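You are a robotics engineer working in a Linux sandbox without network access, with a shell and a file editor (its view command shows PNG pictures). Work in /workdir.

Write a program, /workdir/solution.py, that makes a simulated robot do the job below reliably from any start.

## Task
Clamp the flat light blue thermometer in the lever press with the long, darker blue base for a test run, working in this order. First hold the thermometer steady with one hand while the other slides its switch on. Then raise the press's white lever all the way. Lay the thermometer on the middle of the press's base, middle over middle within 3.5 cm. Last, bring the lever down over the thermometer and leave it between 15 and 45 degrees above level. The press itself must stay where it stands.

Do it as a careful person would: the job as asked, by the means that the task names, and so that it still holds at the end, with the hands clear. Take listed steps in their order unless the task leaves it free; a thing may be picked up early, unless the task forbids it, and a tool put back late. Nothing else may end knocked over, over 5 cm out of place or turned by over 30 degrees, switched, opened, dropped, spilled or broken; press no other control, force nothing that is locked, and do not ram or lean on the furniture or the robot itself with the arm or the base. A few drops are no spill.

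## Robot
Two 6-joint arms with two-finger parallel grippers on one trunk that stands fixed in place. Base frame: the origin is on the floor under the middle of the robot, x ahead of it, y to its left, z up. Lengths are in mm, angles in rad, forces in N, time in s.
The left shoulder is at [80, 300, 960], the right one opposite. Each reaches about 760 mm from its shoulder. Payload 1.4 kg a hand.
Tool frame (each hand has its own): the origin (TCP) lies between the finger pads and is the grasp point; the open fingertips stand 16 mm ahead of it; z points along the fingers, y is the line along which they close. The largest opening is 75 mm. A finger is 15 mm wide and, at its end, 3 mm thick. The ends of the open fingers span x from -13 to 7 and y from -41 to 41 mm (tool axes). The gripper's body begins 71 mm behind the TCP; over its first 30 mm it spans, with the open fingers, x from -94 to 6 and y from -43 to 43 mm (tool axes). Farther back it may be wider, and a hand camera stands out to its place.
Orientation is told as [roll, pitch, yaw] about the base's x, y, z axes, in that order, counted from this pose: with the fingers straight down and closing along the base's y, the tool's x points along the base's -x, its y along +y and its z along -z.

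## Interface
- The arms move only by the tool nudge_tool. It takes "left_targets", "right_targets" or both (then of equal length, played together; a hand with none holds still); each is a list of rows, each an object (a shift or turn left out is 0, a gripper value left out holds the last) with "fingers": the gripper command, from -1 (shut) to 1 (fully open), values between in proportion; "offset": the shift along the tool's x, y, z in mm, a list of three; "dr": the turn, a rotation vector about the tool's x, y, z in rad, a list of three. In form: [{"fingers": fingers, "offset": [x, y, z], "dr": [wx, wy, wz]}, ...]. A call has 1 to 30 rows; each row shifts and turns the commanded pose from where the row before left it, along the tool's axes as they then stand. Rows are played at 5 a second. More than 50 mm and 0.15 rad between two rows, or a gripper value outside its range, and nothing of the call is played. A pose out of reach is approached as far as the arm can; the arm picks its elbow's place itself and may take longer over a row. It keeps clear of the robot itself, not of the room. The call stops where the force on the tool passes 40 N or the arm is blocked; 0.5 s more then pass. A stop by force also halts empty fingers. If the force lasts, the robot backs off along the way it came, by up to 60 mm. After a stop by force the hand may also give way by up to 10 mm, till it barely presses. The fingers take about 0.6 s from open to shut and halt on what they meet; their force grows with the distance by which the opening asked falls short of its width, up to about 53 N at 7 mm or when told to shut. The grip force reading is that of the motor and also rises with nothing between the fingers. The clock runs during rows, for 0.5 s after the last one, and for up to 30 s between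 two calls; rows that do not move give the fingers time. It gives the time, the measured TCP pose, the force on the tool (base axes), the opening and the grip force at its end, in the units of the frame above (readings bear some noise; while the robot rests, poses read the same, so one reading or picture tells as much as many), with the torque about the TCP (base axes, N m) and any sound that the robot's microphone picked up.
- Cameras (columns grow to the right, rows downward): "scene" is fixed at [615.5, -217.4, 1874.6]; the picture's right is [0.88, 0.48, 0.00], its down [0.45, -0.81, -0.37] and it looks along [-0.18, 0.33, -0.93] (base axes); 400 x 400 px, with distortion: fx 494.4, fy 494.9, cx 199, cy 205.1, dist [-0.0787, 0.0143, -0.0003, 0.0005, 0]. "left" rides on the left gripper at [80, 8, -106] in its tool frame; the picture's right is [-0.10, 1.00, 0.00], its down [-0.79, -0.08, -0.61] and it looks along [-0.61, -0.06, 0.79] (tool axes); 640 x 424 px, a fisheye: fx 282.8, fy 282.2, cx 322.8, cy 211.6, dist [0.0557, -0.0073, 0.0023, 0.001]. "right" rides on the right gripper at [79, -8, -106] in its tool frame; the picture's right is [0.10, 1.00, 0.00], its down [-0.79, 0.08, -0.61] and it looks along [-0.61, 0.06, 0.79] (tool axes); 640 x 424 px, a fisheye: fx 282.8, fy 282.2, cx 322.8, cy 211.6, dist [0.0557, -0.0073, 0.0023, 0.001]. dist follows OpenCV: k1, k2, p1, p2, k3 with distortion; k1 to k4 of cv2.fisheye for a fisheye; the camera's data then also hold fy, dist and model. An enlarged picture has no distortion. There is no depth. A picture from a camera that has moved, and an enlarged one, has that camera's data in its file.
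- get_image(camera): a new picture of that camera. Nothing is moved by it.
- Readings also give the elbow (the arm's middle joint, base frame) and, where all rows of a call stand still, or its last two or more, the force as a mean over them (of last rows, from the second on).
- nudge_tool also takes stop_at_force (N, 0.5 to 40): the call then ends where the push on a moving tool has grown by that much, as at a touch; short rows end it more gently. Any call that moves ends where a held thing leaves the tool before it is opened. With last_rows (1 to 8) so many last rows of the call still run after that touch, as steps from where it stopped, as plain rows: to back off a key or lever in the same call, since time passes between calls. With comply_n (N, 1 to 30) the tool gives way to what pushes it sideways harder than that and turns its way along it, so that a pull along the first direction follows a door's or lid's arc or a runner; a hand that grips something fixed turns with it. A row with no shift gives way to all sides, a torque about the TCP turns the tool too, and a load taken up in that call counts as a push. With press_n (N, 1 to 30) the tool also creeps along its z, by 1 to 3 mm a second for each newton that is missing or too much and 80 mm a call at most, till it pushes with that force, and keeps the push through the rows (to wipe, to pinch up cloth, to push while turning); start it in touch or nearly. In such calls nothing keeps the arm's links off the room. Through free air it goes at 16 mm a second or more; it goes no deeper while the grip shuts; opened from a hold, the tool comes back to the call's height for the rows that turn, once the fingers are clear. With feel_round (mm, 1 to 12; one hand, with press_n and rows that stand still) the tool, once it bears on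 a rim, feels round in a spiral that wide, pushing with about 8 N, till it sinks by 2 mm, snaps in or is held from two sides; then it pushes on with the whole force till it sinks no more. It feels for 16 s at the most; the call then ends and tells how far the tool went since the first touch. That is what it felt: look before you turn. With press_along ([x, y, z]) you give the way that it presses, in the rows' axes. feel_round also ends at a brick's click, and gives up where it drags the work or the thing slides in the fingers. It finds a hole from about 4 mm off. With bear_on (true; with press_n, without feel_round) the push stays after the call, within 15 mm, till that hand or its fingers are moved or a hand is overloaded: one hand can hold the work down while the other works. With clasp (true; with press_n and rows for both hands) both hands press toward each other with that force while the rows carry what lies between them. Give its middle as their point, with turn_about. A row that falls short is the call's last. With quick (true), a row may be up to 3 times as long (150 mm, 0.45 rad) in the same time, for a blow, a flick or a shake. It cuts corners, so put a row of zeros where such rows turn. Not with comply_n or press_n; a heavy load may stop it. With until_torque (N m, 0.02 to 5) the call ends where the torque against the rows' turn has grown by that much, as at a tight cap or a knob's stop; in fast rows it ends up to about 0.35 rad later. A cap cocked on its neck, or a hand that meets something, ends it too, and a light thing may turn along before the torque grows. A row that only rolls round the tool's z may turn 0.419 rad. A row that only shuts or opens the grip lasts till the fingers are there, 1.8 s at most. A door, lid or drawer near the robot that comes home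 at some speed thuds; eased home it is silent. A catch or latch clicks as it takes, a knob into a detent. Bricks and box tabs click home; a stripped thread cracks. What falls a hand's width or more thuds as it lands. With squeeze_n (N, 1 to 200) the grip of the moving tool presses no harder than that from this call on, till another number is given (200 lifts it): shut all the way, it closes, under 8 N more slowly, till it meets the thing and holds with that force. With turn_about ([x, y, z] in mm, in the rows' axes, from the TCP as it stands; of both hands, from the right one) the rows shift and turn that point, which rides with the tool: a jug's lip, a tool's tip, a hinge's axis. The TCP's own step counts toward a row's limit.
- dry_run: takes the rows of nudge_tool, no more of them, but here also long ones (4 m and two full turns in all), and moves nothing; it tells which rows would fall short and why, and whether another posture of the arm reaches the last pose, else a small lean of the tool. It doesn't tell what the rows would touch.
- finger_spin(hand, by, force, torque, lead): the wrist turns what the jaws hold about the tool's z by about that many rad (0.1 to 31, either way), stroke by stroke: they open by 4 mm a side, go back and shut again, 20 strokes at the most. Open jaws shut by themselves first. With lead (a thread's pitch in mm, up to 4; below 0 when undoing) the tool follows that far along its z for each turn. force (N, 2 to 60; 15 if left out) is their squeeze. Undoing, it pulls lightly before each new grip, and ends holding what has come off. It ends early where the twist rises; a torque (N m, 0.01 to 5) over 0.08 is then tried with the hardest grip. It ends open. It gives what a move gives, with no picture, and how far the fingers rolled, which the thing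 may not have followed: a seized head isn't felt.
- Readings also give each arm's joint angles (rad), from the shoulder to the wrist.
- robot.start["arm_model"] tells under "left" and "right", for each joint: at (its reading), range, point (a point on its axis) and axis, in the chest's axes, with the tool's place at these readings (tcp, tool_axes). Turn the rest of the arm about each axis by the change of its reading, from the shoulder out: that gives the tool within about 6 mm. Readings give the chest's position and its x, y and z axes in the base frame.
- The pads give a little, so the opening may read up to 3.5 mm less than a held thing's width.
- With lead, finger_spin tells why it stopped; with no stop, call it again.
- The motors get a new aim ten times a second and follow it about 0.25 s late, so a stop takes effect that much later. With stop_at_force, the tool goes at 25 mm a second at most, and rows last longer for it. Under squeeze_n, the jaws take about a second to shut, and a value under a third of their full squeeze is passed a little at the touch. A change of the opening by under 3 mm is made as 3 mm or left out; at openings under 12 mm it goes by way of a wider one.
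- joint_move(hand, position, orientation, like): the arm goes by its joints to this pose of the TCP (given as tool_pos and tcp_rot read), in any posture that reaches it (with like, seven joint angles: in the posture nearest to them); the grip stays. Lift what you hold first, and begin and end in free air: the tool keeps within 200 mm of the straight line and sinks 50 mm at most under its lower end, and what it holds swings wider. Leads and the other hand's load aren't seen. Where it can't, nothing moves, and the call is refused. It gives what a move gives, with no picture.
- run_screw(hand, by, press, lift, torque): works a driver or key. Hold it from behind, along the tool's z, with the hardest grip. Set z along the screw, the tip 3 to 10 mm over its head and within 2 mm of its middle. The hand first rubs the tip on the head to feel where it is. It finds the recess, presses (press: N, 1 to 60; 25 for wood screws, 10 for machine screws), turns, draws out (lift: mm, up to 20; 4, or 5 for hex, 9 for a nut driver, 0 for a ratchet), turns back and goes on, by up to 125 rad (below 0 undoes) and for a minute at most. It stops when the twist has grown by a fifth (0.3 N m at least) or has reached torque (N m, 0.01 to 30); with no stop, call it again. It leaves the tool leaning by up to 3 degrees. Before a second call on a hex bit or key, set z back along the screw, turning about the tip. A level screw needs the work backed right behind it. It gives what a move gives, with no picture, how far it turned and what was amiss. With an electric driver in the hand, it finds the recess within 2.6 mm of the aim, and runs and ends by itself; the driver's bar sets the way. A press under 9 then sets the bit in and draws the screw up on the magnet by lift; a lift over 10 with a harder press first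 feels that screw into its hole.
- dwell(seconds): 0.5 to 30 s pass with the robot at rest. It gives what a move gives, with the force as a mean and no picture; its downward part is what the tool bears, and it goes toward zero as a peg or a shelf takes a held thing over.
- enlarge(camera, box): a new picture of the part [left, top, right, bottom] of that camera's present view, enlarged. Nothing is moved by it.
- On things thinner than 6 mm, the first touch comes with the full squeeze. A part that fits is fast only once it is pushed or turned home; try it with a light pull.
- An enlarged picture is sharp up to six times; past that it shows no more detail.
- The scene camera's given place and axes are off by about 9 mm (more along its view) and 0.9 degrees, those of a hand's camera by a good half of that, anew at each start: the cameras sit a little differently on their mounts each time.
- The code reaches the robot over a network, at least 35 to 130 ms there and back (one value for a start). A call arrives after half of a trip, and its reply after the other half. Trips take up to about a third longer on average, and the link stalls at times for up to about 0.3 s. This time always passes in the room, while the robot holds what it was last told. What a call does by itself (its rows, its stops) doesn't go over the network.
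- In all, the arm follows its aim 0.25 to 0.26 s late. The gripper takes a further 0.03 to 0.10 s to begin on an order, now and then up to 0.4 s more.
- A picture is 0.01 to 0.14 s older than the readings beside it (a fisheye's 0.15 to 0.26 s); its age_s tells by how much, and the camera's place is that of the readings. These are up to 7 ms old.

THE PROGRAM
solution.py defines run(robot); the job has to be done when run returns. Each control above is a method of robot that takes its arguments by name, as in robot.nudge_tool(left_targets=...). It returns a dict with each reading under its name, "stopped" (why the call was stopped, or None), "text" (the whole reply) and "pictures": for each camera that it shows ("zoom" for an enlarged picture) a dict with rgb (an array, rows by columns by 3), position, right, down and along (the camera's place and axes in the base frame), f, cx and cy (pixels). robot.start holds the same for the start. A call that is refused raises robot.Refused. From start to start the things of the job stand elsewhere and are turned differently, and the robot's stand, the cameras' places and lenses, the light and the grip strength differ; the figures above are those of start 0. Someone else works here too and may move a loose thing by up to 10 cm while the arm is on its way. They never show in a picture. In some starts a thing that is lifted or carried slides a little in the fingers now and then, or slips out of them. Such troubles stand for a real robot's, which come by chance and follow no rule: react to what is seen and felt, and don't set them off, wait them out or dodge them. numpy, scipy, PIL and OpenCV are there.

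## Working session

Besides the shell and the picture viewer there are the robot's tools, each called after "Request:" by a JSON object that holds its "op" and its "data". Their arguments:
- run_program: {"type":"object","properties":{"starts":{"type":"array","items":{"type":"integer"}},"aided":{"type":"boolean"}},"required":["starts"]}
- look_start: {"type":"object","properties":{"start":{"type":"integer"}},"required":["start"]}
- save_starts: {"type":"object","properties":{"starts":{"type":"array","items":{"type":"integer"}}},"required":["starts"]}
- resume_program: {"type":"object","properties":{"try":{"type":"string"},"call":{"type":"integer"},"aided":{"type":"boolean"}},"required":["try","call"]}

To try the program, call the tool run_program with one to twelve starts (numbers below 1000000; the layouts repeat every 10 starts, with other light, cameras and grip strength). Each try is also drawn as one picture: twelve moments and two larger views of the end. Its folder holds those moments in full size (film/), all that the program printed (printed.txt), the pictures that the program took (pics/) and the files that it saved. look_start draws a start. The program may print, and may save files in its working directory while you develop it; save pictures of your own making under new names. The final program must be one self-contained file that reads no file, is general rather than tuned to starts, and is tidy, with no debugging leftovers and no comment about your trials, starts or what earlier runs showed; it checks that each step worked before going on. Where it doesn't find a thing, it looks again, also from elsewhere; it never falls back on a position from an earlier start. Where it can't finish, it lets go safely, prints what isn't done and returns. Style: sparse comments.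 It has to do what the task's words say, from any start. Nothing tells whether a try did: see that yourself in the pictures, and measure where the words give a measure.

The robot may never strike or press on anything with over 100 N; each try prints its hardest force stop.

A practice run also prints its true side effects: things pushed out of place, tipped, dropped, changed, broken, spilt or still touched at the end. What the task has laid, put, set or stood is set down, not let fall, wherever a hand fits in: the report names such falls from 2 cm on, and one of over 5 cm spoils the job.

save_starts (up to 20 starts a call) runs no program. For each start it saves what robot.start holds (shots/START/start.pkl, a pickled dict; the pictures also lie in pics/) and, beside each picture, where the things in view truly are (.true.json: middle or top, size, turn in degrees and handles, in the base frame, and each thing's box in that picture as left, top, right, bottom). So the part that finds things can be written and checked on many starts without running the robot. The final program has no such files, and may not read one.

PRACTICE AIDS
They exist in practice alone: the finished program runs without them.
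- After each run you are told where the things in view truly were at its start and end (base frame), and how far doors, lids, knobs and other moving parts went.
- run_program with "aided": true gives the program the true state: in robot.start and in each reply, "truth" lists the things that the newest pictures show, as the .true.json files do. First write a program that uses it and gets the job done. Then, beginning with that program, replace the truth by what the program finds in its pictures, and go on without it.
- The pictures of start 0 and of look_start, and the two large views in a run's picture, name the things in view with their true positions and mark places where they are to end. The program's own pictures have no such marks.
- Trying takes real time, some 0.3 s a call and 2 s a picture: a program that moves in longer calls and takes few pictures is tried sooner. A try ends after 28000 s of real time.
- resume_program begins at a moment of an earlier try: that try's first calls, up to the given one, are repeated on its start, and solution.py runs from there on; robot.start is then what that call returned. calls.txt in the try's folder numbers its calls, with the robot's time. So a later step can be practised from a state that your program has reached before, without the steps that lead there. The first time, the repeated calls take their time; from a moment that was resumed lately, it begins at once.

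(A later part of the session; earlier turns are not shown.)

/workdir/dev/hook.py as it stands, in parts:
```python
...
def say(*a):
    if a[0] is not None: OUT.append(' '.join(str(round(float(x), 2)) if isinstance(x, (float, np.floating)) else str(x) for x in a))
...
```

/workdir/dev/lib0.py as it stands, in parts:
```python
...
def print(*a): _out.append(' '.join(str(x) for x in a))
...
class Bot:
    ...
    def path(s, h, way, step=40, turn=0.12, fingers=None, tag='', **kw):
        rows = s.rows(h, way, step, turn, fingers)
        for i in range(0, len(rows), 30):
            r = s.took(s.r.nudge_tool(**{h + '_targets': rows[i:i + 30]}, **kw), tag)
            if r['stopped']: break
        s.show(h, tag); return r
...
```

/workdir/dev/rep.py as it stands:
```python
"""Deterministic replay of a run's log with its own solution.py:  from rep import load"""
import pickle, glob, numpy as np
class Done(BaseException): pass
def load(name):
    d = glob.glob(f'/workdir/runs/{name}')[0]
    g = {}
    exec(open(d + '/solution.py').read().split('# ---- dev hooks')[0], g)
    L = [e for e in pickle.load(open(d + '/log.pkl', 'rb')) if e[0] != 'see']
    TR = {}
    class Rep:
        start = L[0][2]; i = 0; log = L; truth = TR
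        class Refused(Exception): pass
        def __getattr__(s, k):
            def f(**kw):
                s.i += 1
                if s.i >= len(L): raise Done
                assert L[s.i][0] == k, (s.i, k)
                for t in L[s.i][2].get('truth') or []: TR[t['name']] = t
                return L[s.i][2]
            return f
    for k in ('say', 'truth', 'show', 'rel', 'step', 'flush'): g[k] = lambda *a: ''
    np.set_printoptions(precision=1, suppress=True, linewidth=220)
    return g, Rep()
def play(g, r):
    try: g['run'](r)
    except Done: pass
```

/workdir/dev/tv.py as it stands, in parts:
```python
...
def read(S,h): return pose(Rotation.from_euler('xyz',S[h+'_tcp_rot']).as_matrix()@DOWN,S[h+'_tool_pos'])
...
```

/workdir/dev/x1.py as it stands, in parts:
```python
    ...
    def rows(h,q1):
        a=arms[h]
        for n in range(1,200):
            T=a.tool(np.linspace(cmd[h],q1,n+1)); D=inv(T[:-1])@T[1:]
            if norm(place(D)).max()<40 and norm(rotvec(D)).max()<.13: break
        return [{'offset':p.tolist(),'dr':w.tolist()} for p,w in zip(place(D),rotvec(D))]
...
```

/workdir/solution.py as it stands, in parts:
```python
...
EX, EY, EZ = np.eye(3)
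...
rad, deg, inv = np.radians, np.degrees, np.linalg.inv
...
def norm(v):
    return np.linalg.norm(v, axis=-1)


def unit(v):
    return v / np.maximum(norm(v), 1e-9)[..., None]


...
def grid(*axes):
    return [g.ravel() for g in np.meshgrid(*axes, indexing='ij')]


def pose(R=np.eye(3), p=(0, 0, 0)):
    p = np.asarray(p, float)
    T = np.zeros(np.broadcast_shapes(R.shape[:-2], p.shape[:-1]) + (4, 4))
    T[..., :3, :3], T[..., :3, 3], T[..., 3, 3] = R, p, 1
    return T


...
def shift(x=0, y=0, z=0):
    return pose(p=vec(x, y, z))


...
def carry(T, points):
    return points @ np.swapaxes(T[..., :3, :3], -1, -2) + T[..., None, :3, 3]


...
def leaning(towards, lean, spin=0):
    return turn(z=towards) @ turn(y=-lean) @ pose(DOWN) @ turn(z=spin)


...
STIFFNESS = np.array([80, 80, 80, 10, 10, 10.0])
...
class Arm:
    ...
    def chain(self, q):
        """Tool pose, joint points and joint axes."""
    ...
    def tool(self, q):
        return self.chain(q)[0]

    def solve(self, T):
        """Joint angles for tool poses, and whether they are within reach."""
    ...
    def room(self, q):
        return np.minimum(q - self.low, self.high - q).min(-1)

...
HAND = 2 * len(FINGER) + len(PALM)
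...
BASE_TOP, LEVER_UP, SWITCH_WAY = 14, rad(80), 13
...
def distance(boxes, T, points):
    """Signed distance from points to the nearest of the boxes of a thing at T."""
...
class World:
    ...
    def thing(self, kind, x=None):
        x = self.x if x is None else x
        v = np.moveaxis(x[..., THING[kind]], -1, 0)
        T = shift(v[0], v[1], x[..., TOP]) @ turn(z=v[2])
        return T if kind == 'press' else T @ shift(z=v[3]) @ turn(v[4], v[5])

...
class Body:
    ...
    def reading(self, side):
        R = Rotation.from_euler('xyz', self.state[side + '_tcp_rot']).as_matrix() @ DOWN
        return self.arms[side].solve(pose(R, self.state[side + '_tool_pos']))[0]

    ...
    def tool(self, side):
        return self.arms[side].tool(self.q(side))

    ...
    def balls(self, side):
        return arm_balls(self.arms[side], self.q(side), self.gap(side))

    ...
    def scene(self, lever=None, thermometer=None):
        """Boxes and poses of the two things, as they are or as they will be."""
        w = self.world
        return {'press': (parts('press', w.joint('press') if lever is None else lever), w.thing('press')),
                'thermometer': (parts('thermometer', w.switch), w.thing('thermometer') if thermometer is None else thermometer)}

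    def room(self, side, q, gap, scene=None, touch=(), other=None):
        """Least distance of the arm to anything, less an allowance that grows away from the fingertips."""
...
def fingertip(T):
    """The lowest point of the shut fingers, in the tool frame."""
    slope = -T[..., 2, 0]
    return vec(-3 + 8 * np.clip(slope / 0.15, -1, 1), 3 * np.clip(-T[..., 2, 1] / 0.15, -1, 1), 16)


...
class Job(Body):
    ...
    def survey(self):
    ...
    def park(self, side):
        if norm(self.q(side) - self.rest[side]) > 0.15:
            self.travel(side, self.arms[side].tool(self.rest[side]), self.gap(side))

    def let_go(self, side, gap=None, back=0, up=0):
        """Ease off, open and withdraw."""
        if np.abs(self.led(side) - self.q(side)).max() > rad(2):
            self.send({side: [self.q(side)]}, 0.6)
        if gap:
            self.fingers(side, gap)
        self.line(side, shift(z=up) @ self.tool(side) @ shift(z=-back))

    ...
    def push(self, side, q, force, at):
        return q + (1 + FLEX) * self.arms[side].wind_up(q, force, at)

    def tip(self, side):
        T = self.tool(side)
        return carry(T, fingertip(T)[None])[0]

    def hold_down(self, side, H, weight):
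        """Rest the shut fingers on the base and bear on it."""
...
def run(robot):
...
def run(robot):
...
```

```bash
cd /workdir; cat > dev/r8.py <<'E'
import sys,pickle,glob
sys.path.insert(0,'/workdir/dev')
from rep import *
d=glob.glob('/workdir/runs/'+sys.argv[1])[0]
src=open(d+'/solution.py').read()
g,r=load(sys.argv[1])
globals().update({k:v for k,v in g.items() if not k.startswith('__') and k not in('load','play','d','r','g')})
g['TRUTH']=r.truth
snd=Job.send; rows=[]
def send(s,ways,pace=1.0,**k):
    ok=snd(s,ways,pace,**k)
    if pace==0.3:
        P=s.world.thing('press'); T=inv(P)@s.tool('right'); c,rr=s.balls('right'); 
        h=c[:,2]-rr-s.world.top
        dd=distance(*s.scene()['press'],c)-rr
        o=np.argsort(dd)[:1]; dd2=np.where(np.arange(len(dd))<38,99,dd)
        print('  ',ok,'tip',carry(T,fingertip(T)[None])[0],'z',T[:3,2]*10,'ft',np.array(s.state['right_ft_force'])@P[:3,:3],'tq',np.array(s.state['right_ft_torque'])@P[:3,:3],f'cam {h[HAND:HAND+3].min():.0f} palm {dd2.min():.0f}')
    return ok
Job.send=send
g['say']=lambda *a: print(*a[:4]) if a[0] in('BASE',) else None
if 'def run(robot):\n    job = Job(robot); w' not in src.split('# ---- dev hooks')[0]: print('?')
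play(g,r)
E
python dev/r8.py 023_start203 2>&1 | cut -c1-150
```

```text
   True tip [-58.  -27.1  19.6] z [ 5.6  5.5 -6.2] ft [-1.3 -1.4 15.8] tq [ 0.  -0.2 -0. ] cam 14 palm 47
   True tip [-55.3 -20.   19. ] z [ 5.5  5.6 -6.1] ft [-3.3 -0.8 13.5] tq [ 0.  -0.3 -0. ] cam 11 palm 41
BASE 50 0 45
   True tip [-60.6 -29.5  15.8] z [ 4.2  4.  -8.2] ft [-4.3 -1.6 14.6] tq [ 0.  -0.2 -0.1] cam 97 palm 57
   True tip [-59.9 -29.1  16.1] z [ 4.2  4.  -8.1] ft [-3.3 -2.  15.1] tq [-0.  -0.2 -0. ] cam 97 palm 57
   True tip [-60.  -29.1  16.1] z [ 4.2  4.  -8.1] ft [-6.1 -4.5 15.4] tq [-0.  -0.2 -0. ] cam 97 palm 57
   True tip [-60.1 -29.2  16. ] z [ 4.2  4.1 -8.1] ft [-3.7 -4.4 16.1] tq [-0.1 -0.  -0. ] cam 97 palm 57
   True tip [-59.8 -29.2  15.9] z [ 4.2  4.1 -8.1] ft [-7.3 -7.5 15.8] tq [-0. -0. -0.] cam 97 palm 57
   True tip [-57.2 -26.6  15.9] z [ 4.2  4.1 -8.1] ft [-7.5 -9.1 13.8] tq [-0.   0.1  0. ] cam 96 palm 56
   True tip [-51.2 -20.6  16. ] z [ 4.5  4.2 -7.9] ft [-9.5 -9.8 13.1] tq [-0.   0.1  0. ] cam 92 palm 52
BASE 35 90 45
   True tip [-59.4 -29.7  15.8] z [ 5.2  4.9 -7. ] ft [-4.2 -1.  15.1] tq [ 0.  -0.2 -0.1] cam 82 palm 60
   True tip [-59.4 -29.3  16.1] z [ 5.2  4.9 -7. ] ft [-0.9 -3.5 15.2] tq [ 0.2 -0.  -0.1] cam 82 palm 60
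   True tip [-58.2 -26.9  16.4] z [ 5.2  5.  -6.9] ft [-2.8 -3.2 14. ] tq [ 0.1 -0.1 -0. ] cam 82 palm 59
   True tip [-55.9 -22.   16.6] z [ 5.3  5.  -6.9] ft [-3.  -3.2 12.6] tq [ 0.1 -0.1  0.1] cam 80 palm 55
BASE 45 90 45
   True tip [-59.8 -28.7  15.7] z [ 7.2  4.1 -5.6] ft [-2.9 -1.3 14.2] tq [ 0.  -0.3 -0.1] cam 65 palm 54
   True tip [-59.9 -28.7  15.6] z [ 7.2  4.1 -5.7] ft [-2.3 -1.8 16.3] tq [ 0.  -0.2 -0.1] cam 66 palm 54
   True tip [-60.2 -29.1  15.5] z [ 7.2  4.1 -5.7] ft [-4.4 -3.7 14.9] tq [ 0.1 -0.3 -0.1] cam 66 palm 55
   True tip [-60.1 -28.6  15. ] z [ 7.2  4.1 -5.6] ft [-5.  -4.7 14.4] tq [ 0.1 -0.2 -0. ] cam 65 palm 54
   True tip [-58.9 -26.7  15.2] z [ 7.2  4.1 -5.6] ft [-4.6 -4.8 13.7] tq [ 0.1 -0.2 -0.1] cam 65 palm 52
   True tip [-57.9 -22.5  15.3] z [ 7.2  4.1 -5.6] ft [-5.6 -6.  13.6] tq [ 0.1 -0.1 -0. ] cam 64 palm 49
   True tip [-57.1 -18.6  15.4] z [ 7.2  4.2 -5.5] ft [-3.1 -5.1 11.9] tq [ 0.1 -0.1 -0. ] cam 64 palm 46
BASE 55 90 30
   True tip [-60.8 -29.1  15.6] z [ 7.7  4.4 -4.7] ft [-0.8 -0.8 15.3] tq [ 0.1 -0.2  0. ] cam 53 palm 53
   True tip [-60.3 -29.1  15.7] z [ 7.7  4.4 -4.7] ft [-4.8 -1.8 16.1] tq [ 0.  -0.2 -0.2] cam 53 palm 52
   True tip [-60.5 -29.   15.6] z [ 7.7  4.4 -4.6] ft [-3.9 -4.4 16. ] tq [ 0.  -0.2 -0.1] cam 53 palm 52
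   True tip [-60.7 -28.9  15.2] z [ 7.7  4.4 -4.6] ft [-6.3 -5.  14.7] tq [ 0.1 -0.3 -0.1] cam 53 palm 52
   True tip [-60.1 -27.1  15.3] z [ 7.7  4.4 -4.6] ft [-5.6 -6.4 14.3] tq [ 0.1 -0.2 -0. ] cam 53 palm 51
   True tip [-59.3 -25.1  15.1] z [ 7.7  4.4 -4.6] ft [-2.9 -5.  14.7] tq [ 0.1 -0.2 -0.2] cam 52 palm 49
   True tip [-58.7 -20.8  15. ] z [ 7.7  4.5 -4.5] ft [-1.6 -4.7 11.9] tq [ 0.1 -0.2 -0. ] cam 51 palm 46
BASE 62 90 30
   True tip [-56.8 -27.7  17.8] z [ 5.2  5.  -6.9] ft [-2.6 -0.  13.3] tq [ 0.  -0.2 -0. ] cam 43 palm 51
   True tip [-55.8 -22.5  17.7] z [ 5.2  5.1 -6.9] ft [-2.6 -0.9 12.7] tq [ 0.  -0.1 -0. ] cam 41 palm 48
BASE 45 45 45
   True tip [-57.8 -32.9  14.1] z [ 5.2  4.7 -7.1] ft [-1.1 -0.2 16.3] tq [-0.3 -0.  -0.1] cam 107 palm 58
   True tip [-58.  -32.7  13.4] z [ 5.2  4.7 -7.1] ft [-3.2 -2.  15.3] tq [-0.4 -0.1 -0.1] cam 107 palm 57
   True tip [-58.1 -32.8  13.4] z [ 5.2  4.7 -7.1] ft [-4.7 -4.3 15.3] tq [-0.4 -0.1 -0.1] cam 107 palm 58
   True tip [-58.  -32.8  13.8] z [ 5.3  4.7 -7.1] ft [-5.6 -4.8 16.1] tq [-0.3 -0.1 -0.1] cam 107 palm 58
   True tip [-57.2 -32.3  14.2] z [ 5.2  4.7 -7.1] ft [-5.6 -7.1 15.6] tq [-0.2 -0.1 -0.1] cam 107 palm 57
   True tip [-57.1 -31.2  14.1] z [ 5.3  4.7 -7.1] ft [-8.  -9.1 15.5] tq [-0.3 -0.1 -0.1] cam 107 palm 56
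   True tip [-54.4 -13.4  14.4] z [ 5.4  4.9 -6.9] ft [-4.7 -0.9 10.7] tq [-0.8  0.  -0.2] cam 104 palm 41
BASE 45 120 45
   True tip [-58.4 -28.3  18.3] z [ 5.6  5.4 -6.3] ft [-1.9 -0.9 15.1] tq [ 0.1 -0.2  0. ] cam 79 palm 46
   True tip [-58.1 -27.9  18.1] z [ 5.6  5.4 -6.3] ft [-3.2 -3.1 16. ] tq [ 0.1 -0.2  0.1] cam 78 palm 46
   True tip [-57.2 -26.1  18.1] z [ 5.5  5.5 -6.3] ft [-3.5 -3.8 15.5] tq [ 0.1 -0.1 -0.1] cam 78 palm 45
   True tip [-56.3 -21.8  18. ] z [ 5.6  5.5 -6.2] ft [ 0.1 -4.1 14.5] tq [ 0.1 -0.2  0. ] cam 77 palm 43
BASE 50 -90 45
   True tip [-58.5 -28.4  19.7] z [ 3.5  5.8 -7.4] ft [-4.7 -1.7 15.1] tq [ 0.  -0.3  0. ] cam 37 palm 53
   True tip [-57.6 -28.   20.1] z [ 3.5  5.8 -7.4] ft [-5.4 -3.8 16. ] tq [ 0.  -0.3  0.1] cam 37 palm 53
   True tip [-57.9 -27.8  20. ] z [ 3.5  5.8 -7.4] ft [-5.6 -4.8 15.8] tq [-0.  -0.2 -0. ] cam 37 palm 53
   True tip [-58.2 -27.4  19.9] z [ 3.5  5.8 -7.3] ft [-9.  -5.8 15.6] tq [-0.1 -0.2  0.1] cam 36 palm 53
   True tip [-58.4 -27.2  20.1] z [ 3.5  5.8 -7.3] ft [-3.3 -8.1 17.1] tq [-0.1 -0.1  0. ] cam 36 palm 53
   True tip [-54.8 -23.   19.8] z [ 3.6  5.9 -7.2] ft [-6.  -7.3 14.9] tq [-0.1  0.  -0. ] cam 34 palm 49
   True tip [-52.3 -19.7  19.8] z [ 3.6  6.  -7.2] ft [-10.1 -10.   13.1] tq [ 0.2 -0.3  0. ] cam 32 palm 47
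BASE 42 0 60
   True tip [-58.6 -28.9  18.2] z [ 5.9  5.7 -5.7] ft [-0.8 -0.9 14.7] tq [ 0.1 -0.3  0.1] cam 21 palm 55
   True tip [-58.7 -28.8  17.9] z [ 5.9  5.7 -5.7] ft [-3.9 -3.1 15.3] tq [ 0.1 -0.2 -0. ] cam 21 palm 55
   True tip [-57.2 -26.7  17.6] z [ 6.   5.8 -5.6] ft [-4.6 -3.7 13.4] tq [ 0.1 -0.2 -0.1] cam 19 palm 52
   True tip [-54.6 -22.4  17.8] z [ 6.   5.8 -5.5] ft [-5.4 -3.5 12.7] tq [ 0.1 -0.2  0. ] cam 18 palm 49
BASE 55 45 45
```

```bash
cd /workdir; cat dev/mk.sh; cat > dev/x4.py <<'E'


def run(robot):
    job = Job(robot); w = job.world
    job.survey()
    def true(): t = TRUTH['pill crusher']; return np.r_[t['centre'], t['yaw'], t['tilt']]
    side = 'right'; arm = job.arms[side]; la = job.arms['left']
    def wrench(side):
        _, pts, axes = job.arms[side].chain(job.q(side))
        J = np.hstack([np.cross(axes, job.tip(side) - pts) / 1000, axes])
        return np.linalg.solve(J, STIFFNESS * (job.aim[side] - job.reading(side)))
    tw, ln, sp = grid(rad(np.arange(-120, 1, 15)), rad([25, 35, 45]), rad([-90, -45, 0, 45, 90])); R = leaning(tw, ln, sp)
    A = shift(-10, 27, BASE_TOP) @ R @ pose(p=-fingertip(R)); q, ok = la.solve(w.thing('press') @ A)
    rm = job.room('left', la.solve(shift(z=2) @ w.thing('press') @ A)[0], 0)
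    i = np.where(ok & (rm > 0) & (q[:, 2] > .6), np.abs(ln) + np.abs(tw + 1), 99).argmin(); say('anchor', ok[i], deg(tw[i]), deg(ln[i]), deg(sp[i]), deg(q[i]), rm[i])
    job.hold_down('left', A[i], 26)
    lq, lp = job.q('left'), job.tip('left')
    for k, (lean, spin) in enumerate([(l, s) for s in SPINS for l in (24, 31, 38, 45, 54)]):
        best = []
        for towards in range(0, 121, 15):
            R = leaning(rad(towards), rad(lean), rad(spin)); H = shift(-62, -29, BASE_TOP) @ R @ pose(p=-fingertip(R))
            q, ok = arm.solve(w.thing('press') @ H)
            if ok and q[2] > .5: best.append((min(job.room(side, arm.solve(shift(z=2) @ w.thing('press') @ H)[0], 0, other=job.balls('left')), 1) - 0.01 * abs(towards - 70), towards, H))
        if not best or max(best)[0] < -5: say('none', lean, spin); continue
        _, towards, H = max(best)
        try:
            job.hold_down(side, H, 16); p0 = true(); out = []
            for sg in (1, -1):
                held, spot = job.q(side), job.tip(side)
                d = sg * w.thing('press')[:3, 0]
                for f in np.arange(2, 21, 2.0):
                    job.send({side: [job.push(side, held, f * d - 16 * EZ, spot)], 'left': [job.push('left', lq, -0.4 * f * d - 26 * EZ, lp)]}, 0.3)
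                    m = job.tip(side) - spot
                    if norm(m[:2]) > 7: break
                F = wrench(side); u = unit(m * [1, 1, 0])
                out.append(f'f{f:.0f} m{m @ w.thing("press")[:3, :3]} F {F[:3] @ d:.1f} {F[:3] @ u:.1f} {-F[2]:.1f} mu {F[:3] @ u / -F[2]:.2f}')
            say('BASE', lean, spin, towards, ' | '.join(out), f'z {spot[2] - w.top:.1f}', (true() - p0)[[0, 1, 3]])
        except Failed as e: say('FAILED', e)
        job.send({side: [job.q(side)], 'left': [job.push('left', lq, -26 * EZ, lp)]}, 0.6)
        job.let_go(side, back=35, up=8)
    job.park(side); job.let_go('left', back=35, up=8)
SPINS = (0, 45, 90, -90)
E
cat src/[a-g]_*.py dev/x4.py dev/hook.py > solution.py; python -c "import solution"
```

```text
cd /workdir; cat src/[a-g]_*.py dev/hook.py > solution.py; python -m py_compile solution.py
```

Request:
{"op": "run_program", "data": {"starts": [203], "aided": true}}

```text
start 203: the program ran to its end; ended at 453 s after 396 calls; force stops 1, the hardest at 41 N; side effects: none; picture: runs/024_start203/film.png
truly, at the start (base frame, mm): bath thermometer middle [559.0, -109.0, 891.0], turned -90.0 degrees; bath thermometer switch middle [524.0, -103.0, 907.0], slid to 0.0 (shut 0.0, open 13.0); pill crusher lever middle [560.0, 37.0, 926.0], turned to -0.0 degrees (shut 0.0, open 80.0); pill crusher middle [555.0, 36.0, 910.0], turned 13.0 degrees; press-on nail holder middle [728.0, 230.0, 894.0], turned -90.0 degrees; brush cup middle [598.0, -580.0, 928.0], turned 0.0 degrees; heated hair brush switch middle [748.0, -321.0, 916.0], slid to -0.0 (shut 0.0, open 13.0); heat mat middle [748.0, -230.0, 881.0], turned -90.0 degrees; nail lamp start button middle [743.0, 365.0, 968.0],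 slid to -0.0 (shut 0.0, open 3.0); heated hair brush middle [748.0, -230.0, 901.0], turned -90.0 degrees; comb middle [733.0, -500.0, 883.0], turned -90.0 degrees; press-on nail holder middle [783.0, 230.0, 894.0], turned -90.0 degrees; left vanity bench cupboard door middle [487.0, 330.0, 495.0], turned to 0.0 degrees (shut 0.0, open 94.0); nail lamp middle [773.0, 410.0, 922.0], turned -90.0 degrees; powder brush middle [570.0, -700.0, 888.0], turned 0.0 degrees; right vanity bench cupboard door middle [487.0, -130.0, 495.0], turned to 0.0 degrees (shut 0.0, open 94.0)
truly, at the end (base frame, mm): bath thermometer middle [559.0, -109.0, 891.0], turned -90.0 degrees; bath thermometer switch middle [524.0, -103.0, 907.0], slid to 0.0 (shut 0.0, open 13.0); pill crusher lever middle [554.0, 29.0, 926.0], turned to -0.0 degrees (shut 0.0, open 80.0); pill crusher middle [548.0, 28.0, 910.0], turned 10.0 degrees; press-on nail holder middle [728.0, 230.0, 894.0], turned -90.0 degrees; press-on nail holder middle [783.0, 230.0, 894.0], turned -90.0 degrees; powder compact lid middle [853.0, -20.0, 895.0], turned to -0.0 degrees (shut 0.0, open 125.0); powder compact middle [853.0, -20.0, 885.0], turned -82.0 degrees; heated hair brush middle [748.0, -230.0, 901.0], turned -90.0 degrees; brush cup middle [598.0, -580.0, 928.0], turned 0.0 degrees; heated hair brush switch middle [748.0, -321.0, 916.0], slid to -0.0 (shut 0.0, open 13.0); heat mat middle [748.0, -230.0, 881.0], turned -90.0 degrees; nail lamp start button middle [743.0, 365.0, 968.0], slid to -0.0 (shut 0.0, open 3.0); comb middle [733.0, -500.0, 883.0], turned -90.0 degrees; brush washer start button middle [913.0, -125.0, 903.0], slid to -0.0 (shut 0.0, open 3.0); nail lamp middle [773.0, 410.0, 922.0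], turned -90.0 degrees
truly, parts that move: bath thermometer switch slides from 0 (shut) to 13 (open) mm: 0 at the start, 0 to 0 on the way, 0 at the end; pill crusher lever turns from 0 (shut) to 80 (open) degrees: -0 at the start, -0 to -0 on the way, -0 at the end; heated hair brush switch slides from 0 (shut) to 13 (open) mm: -0 at the start, -0 to -0 on the way, -0 at the end; nail lamp start button slides from 0 (shut) to 3 (open) mm: -0 at the start, -0 to -0 on the way, -0 at the end; left vanity bench cupboard door turns from 0 (shut) to 94 (open) degrees: 0 at the start, 0 to 0 on the way, 0 at the end; right vanity bench cupboard door turns from 0 (shut) to 94 (open) degrees: 0 at the start, 0 to 0 on the way, 0 at the end; powder compact lid turns from 0 (shut) to 125 (open) degrees: -0 at the start, -0 to -0 on the way, -0 at the end; make-up mirror switch slides from 0 (shut) to 13 (open) mm: 0 at the start, 0 to 0 on the way, 0 at the end
solution.py:1446: RuntimeWarning: invalid value encountered in scalar divide
  out.append(f'f{f:.0f} m{m @ w.thing("press")[:3, :3]} F {F[:3] @ d:.1f} {F[:3] @ u:.1f} {-F[2]:.1f} mu {F[:3] @ u / -F[2]:.2f}')
```

```bash
cd /workdir; grep -h 'anchor\|BASE\|none\|FAILED\|Error\|!!' runs/024_start*/out.txt | cut -c1-200
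```

```text
anchor True -60.0 25.0 -90.0 [-19.9  48.   43.1  66.2  10.8 -65.8] 1.83
BASE 24 0 30 f14 m[40.3 -5.3 -0.7] F 1.3 1.6 14.0 mu 0.11 | f14 m[-10.5   1.1   1.4] F 13.3 13.2 18.4 mu 0.72 z 19.5 [2. 1. 2.]
BASE 31 0 45 f12 m[ 7.2 -1.9 -0.9] F 5.2 5.4 17.2 mu 0.31 | f14 m[-7.5 -0.2  0.7] F 13.9 13.9 17.9 mu 0.77 z 19.9 [0. 0. 0.]
BASE 38 0 75 f12 m[ 8.3 -3.2 -0.4] F -3.9 -3.3 20.6 mu -0.16 | f14 m[-14.7  -0.6  -0.4] F 21.2 21.2 21.0 mu 1.01 z 19.8 [0. 0. 0.]
BASE 45 0 75 f12 m[ 7.4 -3.1 -0.5] F 9.2 8.4 16.0 mu 0.53 | f14 m[-7.7 -0.1 -0.4] F 20.8 20.8 19.9 mu 1.05 z 19.5 [0. 0. 0.]
none 54 0
BASE 24 45 30 f12 m[10.  -3.6 -1.4] F 4.1 4.3 17.5 mu 0.25 | f14 m[-14.2  -0.7   0.6] F 11.6 11.6 17.7 mu 0.65 z 19.1 [-1.  0.  0.]
BASE 31 45 45 f12 m[ 6.9 -1.6 -0.9] F 10.2 10.0 15.6 mu 0.64 | f14 m[-10.8  -0.5   0.4] F 15.1 15.1 18.6 mu 0.81 z 18.2 [0. 0. 0.]
BASE 38 45 60 f12 m[ 6.5 -4.3 -1.2] F 15.8 12.8 13.9 mu 0.92 | f14 m[-11.5   0.   -0.2] F 16.5 16.5 18.9 mu 0.88 z 18.4 [ 0.  0. -1.]
BASE 45 45 75 f4 m[19.4 -4.5 -0.6] F 7.9 7.7 12.6 mu 0.61 | f2 m[-13.5   3.6   0.4] F 0.7 0.7 17.1 mu 0.04 z 18.8 [0. 0. 0.]
  !! 217 ['stopped in row 2 (right hand): the force on the tool passed its limit at 41 N (the readings are from after the stop); the commanded pose is now the measured one']
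BASE 54 45 75 f6 m[ 38.  -15.9   0. ] F 7.3 6.9 12.5 mu 0.55 | f4 m[ -7.5  -4.1 -16.3] F 0.0 0.0 0.0 mu nan z 17.0 [-1.  1.  0.]
BASE 24 90 45 f14 m[19.3 -4.9 -0.4] F 22.5 21.5 11.0 mu 1.96 | f14 m[-9.1 -2.7  0.3] F 1.7 1.3 14.4 mu 0.09 z 17.0 [0. 0. 0.]
BASE 31 90 60 f14 m[ 9.5 -3.3 -0.8] F 30.1 28.1 10.1 mu 2.78 | f14 m[-12.6  -3.9  -0.2] F 3.3 3.0 15.8 mu 0.19 z 16.7 [0. 0. 0.]
BASE 38 90 60 f14 m[ 6.9 -2.4 -0.3] F 17.3 16.5 14.5 mu 1.14 | f14 m[-9.  -2.  -0.7] F -2.1 -2.1 13.9 mu -0.15 z 21.2 [0. 0. 0.]
BASE 45 90 75 f14 m[ 7.6 -3.3 -0.4] F 23.2 21.6 13.3 mu 1.63 | f14 m[-11.8  -1.8  -1.3] F -19.5 -19.0 9.9 mu -1.92 z 16.1 [0. 0. 0.]
BASE 54 90 45 f14 m[11.1 -6.6 -0. ] F 18.5 16.7 14.7 mu 1.13 | f10 m[-10.    1.5  -0.8] F -1.8 -1.8 17.9 mu -0.10 z 16.6 [-1.  0.  0.]
none 24 -90
none 31 -90
none 38 -90
  !! 375 ['stopped in row 2 (right hand): the arm was blocked (hand on something outside); the commanded pose is now the measured one']
  !! 376 ['stopped in row 21 (right hand): the arm was blocked (hand on something outside); the commanded pose is now the measured one']
  !! 377 ['stopped in row 22 (right hand): the arm was blocked (hand on something outside); the commanded pose is now the measured one']
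  !! 378 ['stopped in row 23 (right hand): the arm was blocked (hand on something outside); the commanded pose is now the measured one']
BASE 45 -90 45 f16 m[10.6 -6.9  0.3] F 14.0 13.0 12.1 mu 1.07 | f14 m[-6.7 -2.2  3.5] F 0.0 0.0 0.0 mu nan z 15.2 [ -7. -12.  -4.]
FAILED the right hand did not get to the press
```

```bash
cd /workdir; for s in 200 201 202 203 204 205 207 208 209; do echo == $s; grep -h 'STROKE\|^  n[0-9]' runs/017_start$s/out.txt | cut -c1-215 | head -8; done; cat dev/off.py
```

```text
== 200
STROKE 0.0 [(50, 16.5, 'r'), (80, 17.9, 'l')] N 20.0 gz [ 0.9  0.5 -0.1] hz [-0.2  0.9 -0.4]
  n22 -0:2 -1:6 -0:12 3:14 9:15 18:16 25:18 36:17 50:15 most 22 astray [ 6.  -5.6] drift [ 2.7 -2.8  6.5] rot [3.4 3.4 0.9] ft [32.6 23.7]
STROKE 48.13 [(80, 19.6, 'l')] N 32.0 gz [-0.3  0.9  0.2] hz [ 0.1 -0.5 -0.9]
STROKE 45.75 [(80, 18.8, 'l')] N 30.0 gz [0.  0.9 0.5] hz [ 0.2 -0.8 -0.6]
  n6 45:10 46:12 45:14 45:16 45:18 45:18 most 18 astray [10.8 -3.1] drift [-0.9  0.5  0.9] rot [-1.   1.8 -1.5] ft [17.3 31.6]
STROKE 44.7 [(80, 17.4, 'r')] N 22.0 gz [ 0.3 -0.8  0.5] hz [ 0.9  0.  -0.4]
== 201
STROKE 0.12 [(40, 15.2, 'r'), (80, 19.4, 'l')] N 16.0 gz [ 0.7  0.4 -0.6] hz [ 0.   0.8 -0.6]
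STROKE 0.11 [(30, 15.2, 'r'), (80, 17.8, 'l')] N 16.0 gz [ 0.7  0.2 -0.7] hz [-0.4  0.6 -0.7]
STROKE 0.14 [(40, 13.0, 'r'), (80, 17.7, 'l')] N 14.0 gz [ 0.5  0.6 -0.6] hz [-0.2  0.8 -0.6]
  n22 0:2 -0:6 -1:12 1:16 14:13 27:9 33:9 36:13 48:17 most 18 astray [ 5.2 -2.6] drift [-10.3  -5.3   1.6] rot [  4.1 -10.9  -1.9] ft [24.2 16.7]
STROKE 46.39 [(80, 18.0, 'l')] N 30.0 gz [0.  0.9 0.5] hz [ 0.8 -0.2 -0.6]
  n18 46:12 47:16 50:16 59:15 67:13 76:12 79:11 81:14 82:15 most 17 astray [ 9.3 -5. ] drift [2.1 2.9 0.9] rot [ 1.2 -1.1 -2. ] ft [20.4 32.1]
STROKE 79.75 [(61, 16.5, 'l'), (32, 17.4, 'r')] N 20.0 gz [-0.3  0.8 -0.5] hz [ 0.4  0.7 -0.6]
STROKE 79.45 [(32, 9.7, 'l')] N 32.0 gz [-0.3  0.9  0.2] hz [ 0.8 -0.2 -0.6]
== 202
STROKE 0.0 [(20, 20.5, 'l'), (80, 22.4, 'l')] N 32.0 gz [-0.3 -0.7 -0.7] hz [-0.7  0.4 -0.6]
  n9 0:2 -0:4 -1:6 -1:8 -1:10 -1:12 -1:14 -1:16 -1:17 most 17 astray [2.1 3.4] drift [-0.5 -1.4  0.3] rot [ 0.8  2.  -0.4] ft [19.9 33.5]
STROKE 0.01 [(50, 17.8, 'l'), (80, 24.0, 'l')] N 32.0 gz [-0.3 -0.7 -0.7] hz [-0.5  0.3 -0.8]
  n4 -1:12 -1:14 -1:16 -1:16 most 16 astray [2.1 4.1] drift [-0.5 -2.1  0.2] rot [ 0.9  1.6 -0.2] ft [19.1 32. ]
STROKE 0.1 [(80, 17.4, 'r')] N 20.0 gz [-0.3 -0.2 -0.9] hz [-0.4 -0.7 -0.6]
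  n16 0:12 1:14 1:18 10:18 17:15 23:17 30:17 38:16 47:15 most 28 astray [ 6.1 -8. ] drift [-11.7   4.3   0.8] rot [-0.5 -2.8  2.1] ft [18.6 21.5]
STROKE 45.37 [(63, 21.8, 'l'), (80, 23.9, 'l')] N 32.0 gz [ 0.5 -0.8  0.2] hz [-0.6  0.4 -0.7]
STROKE 44.2 [(80, 24.5, 'l')] N 32.0 gz [ 0.3 -0.8  0.5] hz [-0.7  0.4 -0.6]
== 203
STROKE 0.03 [(70, 23.7, 'r'), (80, 26.4, 'l')] N 28.0 gz [ 0.3 -0.9 -0.2] hz [ 0.2  0.8 -0.6]
  n25 0:2 0:8 6:10 17:9 28:9 39:8 49:8 59:9 69:8 most 9 astray [4.7 3.8] drift [2.4 1.9 0.8] rot [-0.8  1.5  1.4] ft [23.6 28.8]
STROKE 69.54 [(80, 17.5, 'l')] N 32.0 gz [0.3 0.8 0.5] hz [-0.  -0.4 -0.9]
STROKE 69.49 [(80, 17.5, 'l')] N 32.0 gz [0.  0.9 0.5] hz [-0.  -0.4 -0.9]
STROKE 69.32 [(80, 17.5, 'l')] N 32.0 gz [0.  0.9 0.5] hz [-0.2 -0.8 -0.6]
  n15 70:3 70:4 71:8 72:10 74:11 76:12 80:12 82:12 81:14 most 28 astray [ 3.1 -4.1] drift [ 2.5 -1.5  0.7] rot [-1.6  0.8 -1. ] ft [21.7 33.2]
STROKE 80.0 [(61, 21.0, 'r'), (32, 21.4, 'l')] N 24.0 gz [ 0.  -0.9  0.5] hz [ 0.4  0.7 -0.6]
  n6 78:7 75:6 71:6 67:5 63:5 61:4 most 22 astray [-3.   0.9] drift [ 1.1 -1.4  3.1] rot [ 0.9  0.2 -0.8] ft [12.5 25.8]
== 204
STROKE 0.0 [(20, 25.7, 'l'), (80, 26.2, 'l')] N 32.0 gz [-0.5  0.2 -0.8] hz [ 0.   0.9 -0.4]
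  n12 -1:2 -0:4 -1:6 1:7 1:9 5:11 10:10 14:10 20:10 most 8 astray [5.4 8. ] drift [1.3 1.3 0.6] rot [ 1.3  2.5 -0.9] ft [21.9 32.8]
STROKE 20.3 [(80, 19.2, 'l')] N 32.0 gz [ 0.3  0.7 -0.7] hz [ 0.9  0.  -0.4]
  n23 21:5 20:9 26:12 39:9 50:8 57:8 67:8 78:8 79:10 most 23 astray [10.3  3. ] drift [-1.9  2.4  0.6] rot [ 1.7  1.4 -2.5] ft [17.1 33.2]
STROKE 79.49 [(32, 17.5, 'l')] N 28.0 gz [ 0.   0.5 -0.9] hz [ 0.   0.9 -0.5]
  n17 79:3 78:7 73:7 66:6 60:6 53:7 47:7 39:8 33:7 most 22 astray [-7.9 -3.2] drift [ 0.4 -0.7  0.2] rot [-0.5  0.7 -1.6] ft [12.8 29.3]
== 205
STROKE 0.0 [(80, 19.6, 'r')] N 24.0 gz [-0.3 -0.2 -0.9] hz [-0.5 -0.8 -0.4]
STROKE 0.09 [(10, 19.9, 'l'), (80, 19.6, 'r')] N 20.0 gz [ 0.3 -0.5 -0.8] hz [-0.4 -0.7 -0.6]
STROKE 0.1 [(10, 17.8, 'r'), (80, 19.6, 'r')] N 20.0 gz [-0.5 -0.2 -0.8] hz [-0.2 -0.8 -0.6]
== 207
STROKE 0.0 [(40, 26.1, 'l'), (60, 26.2, 'r'), (80, 26.2, 'l')] N 32.0 gz [ 0.5  0.8 -0.2] hz [-0.2 -0.9 -0.4]
  n17 1:2 1:6 1:10 4:12 8:12 16:12 25:10 33:9 40:8 most 28 astray [-2.2 -2.7] drift [ 1.6 -1.  -0.3] rot [1.6 1.9 0.9] ft [20.6 33.1]
STROKE 39.81 [(80, 16.7, 'r')] N 30.0 gz [ 0.7 -0.6  0.4] hz [ 0.2  0.9 -0.4]
  n16 40:3 40:5 39:9 39:13 40:17 44:18 54:16 62:14 69:14 most 21 astray [ 5.9 11.9] drift [ 1.9  1.9 -1.9] rot [ 3.2 -2.7  2. ] ft [24.6 30.6]
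STROKE 68.74 [(80, 23.2, 'l')] N 32.0 gz [0.  1.  0.3] hz [ 0.1 -0.2 -1. ]
  n14 70:9 71:9 72:10 74:11 76:12 79:13 80:13 81:14 83:0 most 0 astray [-3.9 -2.8] drift [-1.6 -1.4  0.5] rot [-2.7 -4.9 -1.2] ft [23.9 33.4]
STROKE 78.05 [(32, 20.8, 'r')] N 22.0 gz [ 0.7 -0.6  0.4] hz [ 0.6  0.6 -0.5]
STROKE 77.98 [(60, 21.9, 'l'), (32, 21.9, 'r')] N 26.0 gz [0.  0.9 0.5] hz [ 0.2 -0.6 -0.8]
== 208
STROKE 0.0 [(40, 19.6, 'r'), (80, 19.6, 'r')] N 22.0 gz [-0.3 -0.8 -0.5] hz [ 0.6  0.6 -0.4]
  n20 0:2 0:6 0:10 1:16 4:17 12:15 22:15 29:15 40:14 most 26 astray [4.1 5.1] drift [ 2.8 -3.1  1.3] rot [-1.2 -1.7  0.5] ft [26.2 23.7]
STROKE 39.4 [(80, 20.2, 'r')] N 24.0 gz [ 0.  -1.  -0.3] hz [ 0.4  0.7 -0.6]
STROKE 39.36 [(80, 20.0, 'r')] N 24.0 gz [ 0.5 -0.8  0.4] hz [ 0.5  0.8 -0.4]
  n6 40:9 39:11 39:13 39:15 40:17 40:18 most 18 astray [2.9 1.9] drift [ 0.9  0.7 -0.3] rot [2.8 0.3 1.1] ft [21.6 25.2]
STROKE 39.7 [(80, 21.7, 'r')] N 24.0 gz [-0.3 -1.  -0. ] hz [ 0.5  0.8 -0.4]
  n16 40:14 41:16 46:15 54:14 61:13 68:13 76:13 81:12 83:12 most 20 astray [5.7 6.4] drift [ 3.  -3.2 -0.4] rot [-0.5 -2.6  0.7] ft [22.1 25.2]
STROKE 80.0 [(32, 13.6, 'r')] N 26.0 gz [-0.3 -1.  -0. ] hz [ 0.6  0.6 -0.6]
== 209
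STROKE 0.0 [(10, 26.2, 'l'), (80, 26.2, 'r')] N 32.0 gz [ 0.7  0.2 -0.7] hz [-0.7 -0.4 -0.6]
  n5 0:2 0:4 0:6 0:8 0:10 most 25 astray [ -5.9 -19. ] drift [-18.8  16.4   0.8] rot [-0.7  2.5  0.5] ft [11.3 34.4]
STROKE 0.0 [(80, 24.0, 'r')] N 28.0 gz [ 0.3 -0.7 -0.7] hz [ 0.8  0.5 -0.4]
  n32 0:2 0:8 5:13 23:9 38:8 51:8 65:8 79:9 81:11 most 22 astray [3.4 5.2] drift [ 2.1 -1.7 -1.1] rot [ 1.  -1.5  1.3] ft [21.5 29.6]
STROKE 80.0 [(32, 17.8, 'r')] N 30.0 gz [ 0.7 -0.7  0.2] hz [ 0.8  0.5 -0.4]
  n15 79:4 77:4 73:4 65:4 59:4 55:4 48:4 40:4 32:3 most 20 astray [-2.1 -4.1] drift [-1.5  2.  -0.8] rot [ 3.5 -0.8 -0.9] ft [12.  32.2]
import pickle,glob,time,json,sys
exec(''.join(open(f).read() for f in sorted(glob.glob('/workdir/src/[a-f]_*.py'))))
np.set_printoptions(precision=1,suppress=True,linewidth=200)
LAY={0:(591,-47,572,123,-22),1:(540,-86,572,193,-64),2:(473,-78,489,163,134),3:(559,-109,555,36,13),4:(505,-115,488,40,-72),5:(545,-128,542,139,104),6:(535,-257,541,2,29),7:(545,-65,514,56,22),8:(628,-113,609,78,35),9:(445,-59,480,98,57)}
class Fake:
    start=pickle.load(open('/workdir/shots/3/start.pkl','rb'))
def body(l,th=None,lever=0):
    b=Body(Fake); w=b.world; w.x[TOP]=880; w.x[THING['press']]=[l[2],l[3],rad(l[4]),lever]; w.x[THING['thermometer']]=[l[0],l[1],0,0,0,0]
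    c=np.vstack([carry(w.thing('press'),vec(*grid([-100,100],[-40,40]),0)),carry(w.thing('thermometer'),vec(*grid([-55,55],[-22,22]),0))])
    b.front,b.back=c[:,0].min(),c[:,0].max()+15
    if th is not None: w.put(th(w),True)
    return b
def desc(b,plan):
    h,H,N,G,style,end=plan; T=b.world.thing('press')@H; z=T[:3,2]; c=carry(H,fingertip(H)[None])[0]
    return f"hold {h[0]} at {c[:2]} head {deg(np.arctan2(z[1],z[0])):.0f} lean {deg(np.arccos(-z[2])):.0f} N {N} grip z {G[:3,2]}"
if __name__=='__main__':
  for k,l in LAY.items():
    t0=time.time(); b=body(l,lambda w:shift(500,-260,880))
    if len(sys.argv)<2: p=plan_stroke(b,0,LEVER_UP,22); print(k,'UP',[(int(a),float(v),h[0]) for a,v,h in plan_stroke.info],desc(b,p),round(time.time()-t0,1))
    b=body(l,lambda w:w.thing('press')@shift(-15,0,14)@turn(z=1.57),LEVER_UP); p=plan_stroke(b,LEVER_UP,rad(33),22); print(k,'  DN',[(int(a),float(v),h[0]) for a,v,h in plan_stroke.info],desc(b,p))
```

```bash
cd /workdir; cat > dev/r9.py <<'E'
import sys,pickle,glob
sys.path.insert(0,'/workdir/dev')
from rep import *
n=sys.argv[1]
g,r=load(n)
Job=g['Job']; rows=[]; snd=Job.send; fol=Job.follow; dirty={'left':0,'right':0}
def send(s,ways,*a,**k):
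    ok=snd(s,ways,*a,**k)
    if not ok:
        for sd in dirty: dirty[sd]=1
    return ok
def follow(s,side,way,pace):
    q0=s.reading(side); prev=(way[-2] if len(way)>1 else s.q(side)); d=way[-1]-prev
    ok=fol(s,side,way,pace)
    if ok and pace>=0.8 and not dirty[side]: rows.append((side=='left',s.reading(side),s.aim[side]-s.reading(side),d,s.arms[side].chain(s.reading(side))))
    return ok
Job.send=send; Job.follow=follow
play(g,r); pickle.dump(rows,open(f'/tmp/fr_{n}.pkl','wb')); print(n,len(rows))
E
ls runs | grep 017_ | xargs -P2 -n1 python dev/r9.py 2>&1 | tail -12
```

```text
017_start200 43
Not done: lowering the lever (the lever did not give).
017_start201 99
Not done: raising the lever, laying the thermometer on the base, lowering the lever (the press was not found).
017_start202 28
017_start203 53
Not done: raising the lever, laying the thermometer on the base, lowering the lever (the left hand was held up on its way).
017_start205 21
017_start204 43
017_start208 47
017_start207 39
017_start209 36
```

```bash
cd /workdir; cat > dev/r10.py <<'E'
import pickle,glob,numpy as np
np.set_printoptions(precision=2,suppress=True,linewidth=200)
R={f[-7:-4]:pickle.load(open(f,'rb')) for f in sorted(glob.glob('/tmp/fr_017*'))}
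def arms(ch):
    T,pts,axes=ch; hand=T[:3,3]-110*T[:3,2]
    return np.cross(axes,hand-pts)[:,2]/1000   # z-velocity of the hand per rad
for j in range(6):
    X=[];Y=[];S=[]
    for k,rows in R.items():
        for left,q,lag,d,ch in rows:
            if abs(d[j])<np.radians(3): continue
            a=arms(ch)[j]; s=np.sign(d[j]); X.append([s,s*abs(a),1,a]); Y.append(np.degrees(lag[j])); S.append(k+'rl'[int(left)])
    X=np.array(X);Y=np.array(Y);S=np.array(S); w=np.ones(len(Y))
    for _ in range(5):
        c=np.linalg.lstsq(X*w[:,None],Y*w,rcond=None)[0]; r=Y-X@c; w=1/np.sqrt(1+(r/0.2)**2)
    print(j,len(Y),'sign, sign*|arm|, const, arm:',c,'mad',np.median(abs(r)).round(2),'|arm|',np.percentile(X[:,1]*X[:,0],[10,90]))
    if j<4: print('   gain per arm', np.array([np.median((Y-X[:,2:]@c[2:])[S==k]/(X[:,:2]@c[:2])[S==k]) for k in sorted(set(S))]))
E
python dev/r10.py
```

```text
0 317 sign, sign*|arm|, const, arm: [ 0.17  0.   -0.01  0.  ] mad 0.13 |arm| [0. 0.]
   gain per arm [1.25 0.78 0.67 0.89 0.46 0.96 1.43 1.43 1.39 0.87 0.98 0.56 1.21 1.14 0.59 1.01 1.3  0.48]
1 363 sign, sign*|arm|, const, arm: [0.06 1.67 0.11 0.47] mad 0.18 |arm| [0.18 0.51]
   gain per arm [1.26 1.08 1.02 1.09 1.03 0.87 0.99 0.92 0.93 0.91 0.71 1.05 1.02 1.06 1.17 1.29 0.74 0.99]
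2 373 sign, sign*|arm|, const, arm: [0.11 1.19 0.07 0.63] mad 0.31 |arm| [0.23 0.33]
   gain per arm [1.47 1.58 1.2  1.19 1.4  0.95 0.94 1.02 0.87 0.81 0.28 1.09 1.06 0.79 0.78 1.96 1.15 0.95]
3 362 sign, sign*|arm|, const, arm: [ 0.28  2.96  0.   -1.07] mad 0.27 |arm| [0.01 0.1 ]
   gain per arm [1.48 0.85 0.3  1.21 0.93 0.96 1.04 0.79 1.42 0.68 1.67 0.62 1.18 0.67 1.12 0.92 1.26 1.11]
4 275 sign, sign*|arm|, const, arm: [0.27 3.55 0.01 1.14] mad 0.14 |arm| [0.   0.05]
5 320 sign, sign*|arm|, const, arm: [ 0.29  0.13 -0.05  2.97] mad 0.19 |arm| [0.   0.04]
```

```bash
cd /workdir; grep -h -B2 '  approach' runs/017_start20*/out.txt | grep 'see' | awk '{print $5,$6,$7}' | tr -d '(),' | awk '$1=="False"{printf "%s/%s ",$2,$3} $1=="True"{t++} END{print "true",t}'; cat dev/sum.py; grep -n "joint_move" -r dev/*.py | cut -c1-260
```

```text
0.0/0 0.0/0 0.0/0 0.0/0 0.0/0 0.0/0 0.41/37 0.33/25 0.16/26 0.0/0 0.0/0 0.0/0 0.46/27 0.0/0 0.51/30 0.0/0 0.42/26 0.0/0 0.62/39 0.0/0 0.0/0 0.37/28 0.44/31 0.43/30 0.53/38 0.45/26 0.6/36 0.52/25 0.74/34 0.62/26 0.0/0 0.0/0 0.0/0 0.0/0 0.0/0 0.0/0 0.0/0 0.0/0 0.0/0 0.62/35 0.58/32 0.58/34 0.0/0 0.0/0 0.0/0 0.0/0 0.37/40 0.38/21 0.0/0 0.0/0 0.0/0 0.0/0 0.37/38 0.36/31 0.44/40 0.43/25 0.0/0 true 139
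import sys,glob,re
for d in sorted(glob.glob(f'/workdir/runs/{sys.argv[1]}*')):
    if len(sys.argv)>3 and d.split('start')[-1] not in sys.argv[3].split(','): continue
    L=open(d+'/out.txt').read().split('\n'); mode=sys.argv[2] if len(sys.argv)>2 else 'short'
    print('==',d.split('/')[-1],[l for l in L if l.startswith('real')][0], 'legs',sum(l.startswith('LEG') for l in L),'sw',sum(l.startswith('SWITCH') for l in L),'strokes',sum(l.startswith('STROKE') for l in L),'blind',sum(' False' in l and l.startswith('  see') for l in L),open(d+'/printed.txt').read().strip()[-200:])
    for l in L:
        if l.startswith('  see') and mode!='see': continue
        if mode in('all','see'): print(l[:210])
        elif l.startswith(('FAILED','  !!','  sound','Trace','  File')) or 'Error' in l: print(l[:230])
        elif mode=='lever' and l.startswith(('STROKE','  n','  END')): print(re.sub(r'th .* pr ','',l)[:190])
        elif mode=='th' and l.startswith(('LEG','SWITCH','  touch','  pinch','  display','  hover','  down')): print(l.split(' pr ')[0][:150])
dev/e3.py:23:        r = b.took(robot.joint_move(hand=h, position=[470, -280, 940], orientation=to_rpy(ori(0, 15)).tolist())); b.cmd[h] = (np.array([470, -280, 940.]), ori(0, 15)); b.show(h, 'jm'); jq(h)
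dev/e5.py:16:            r = b.took(robot.joint_move(hand=h, position=(p + [0, 0, 80]).tolist(), orientation=to_rpy(R).tolist())); b.cmd[h] = (p + [0, 0, 80], R); b.show(h, 'jm')
```

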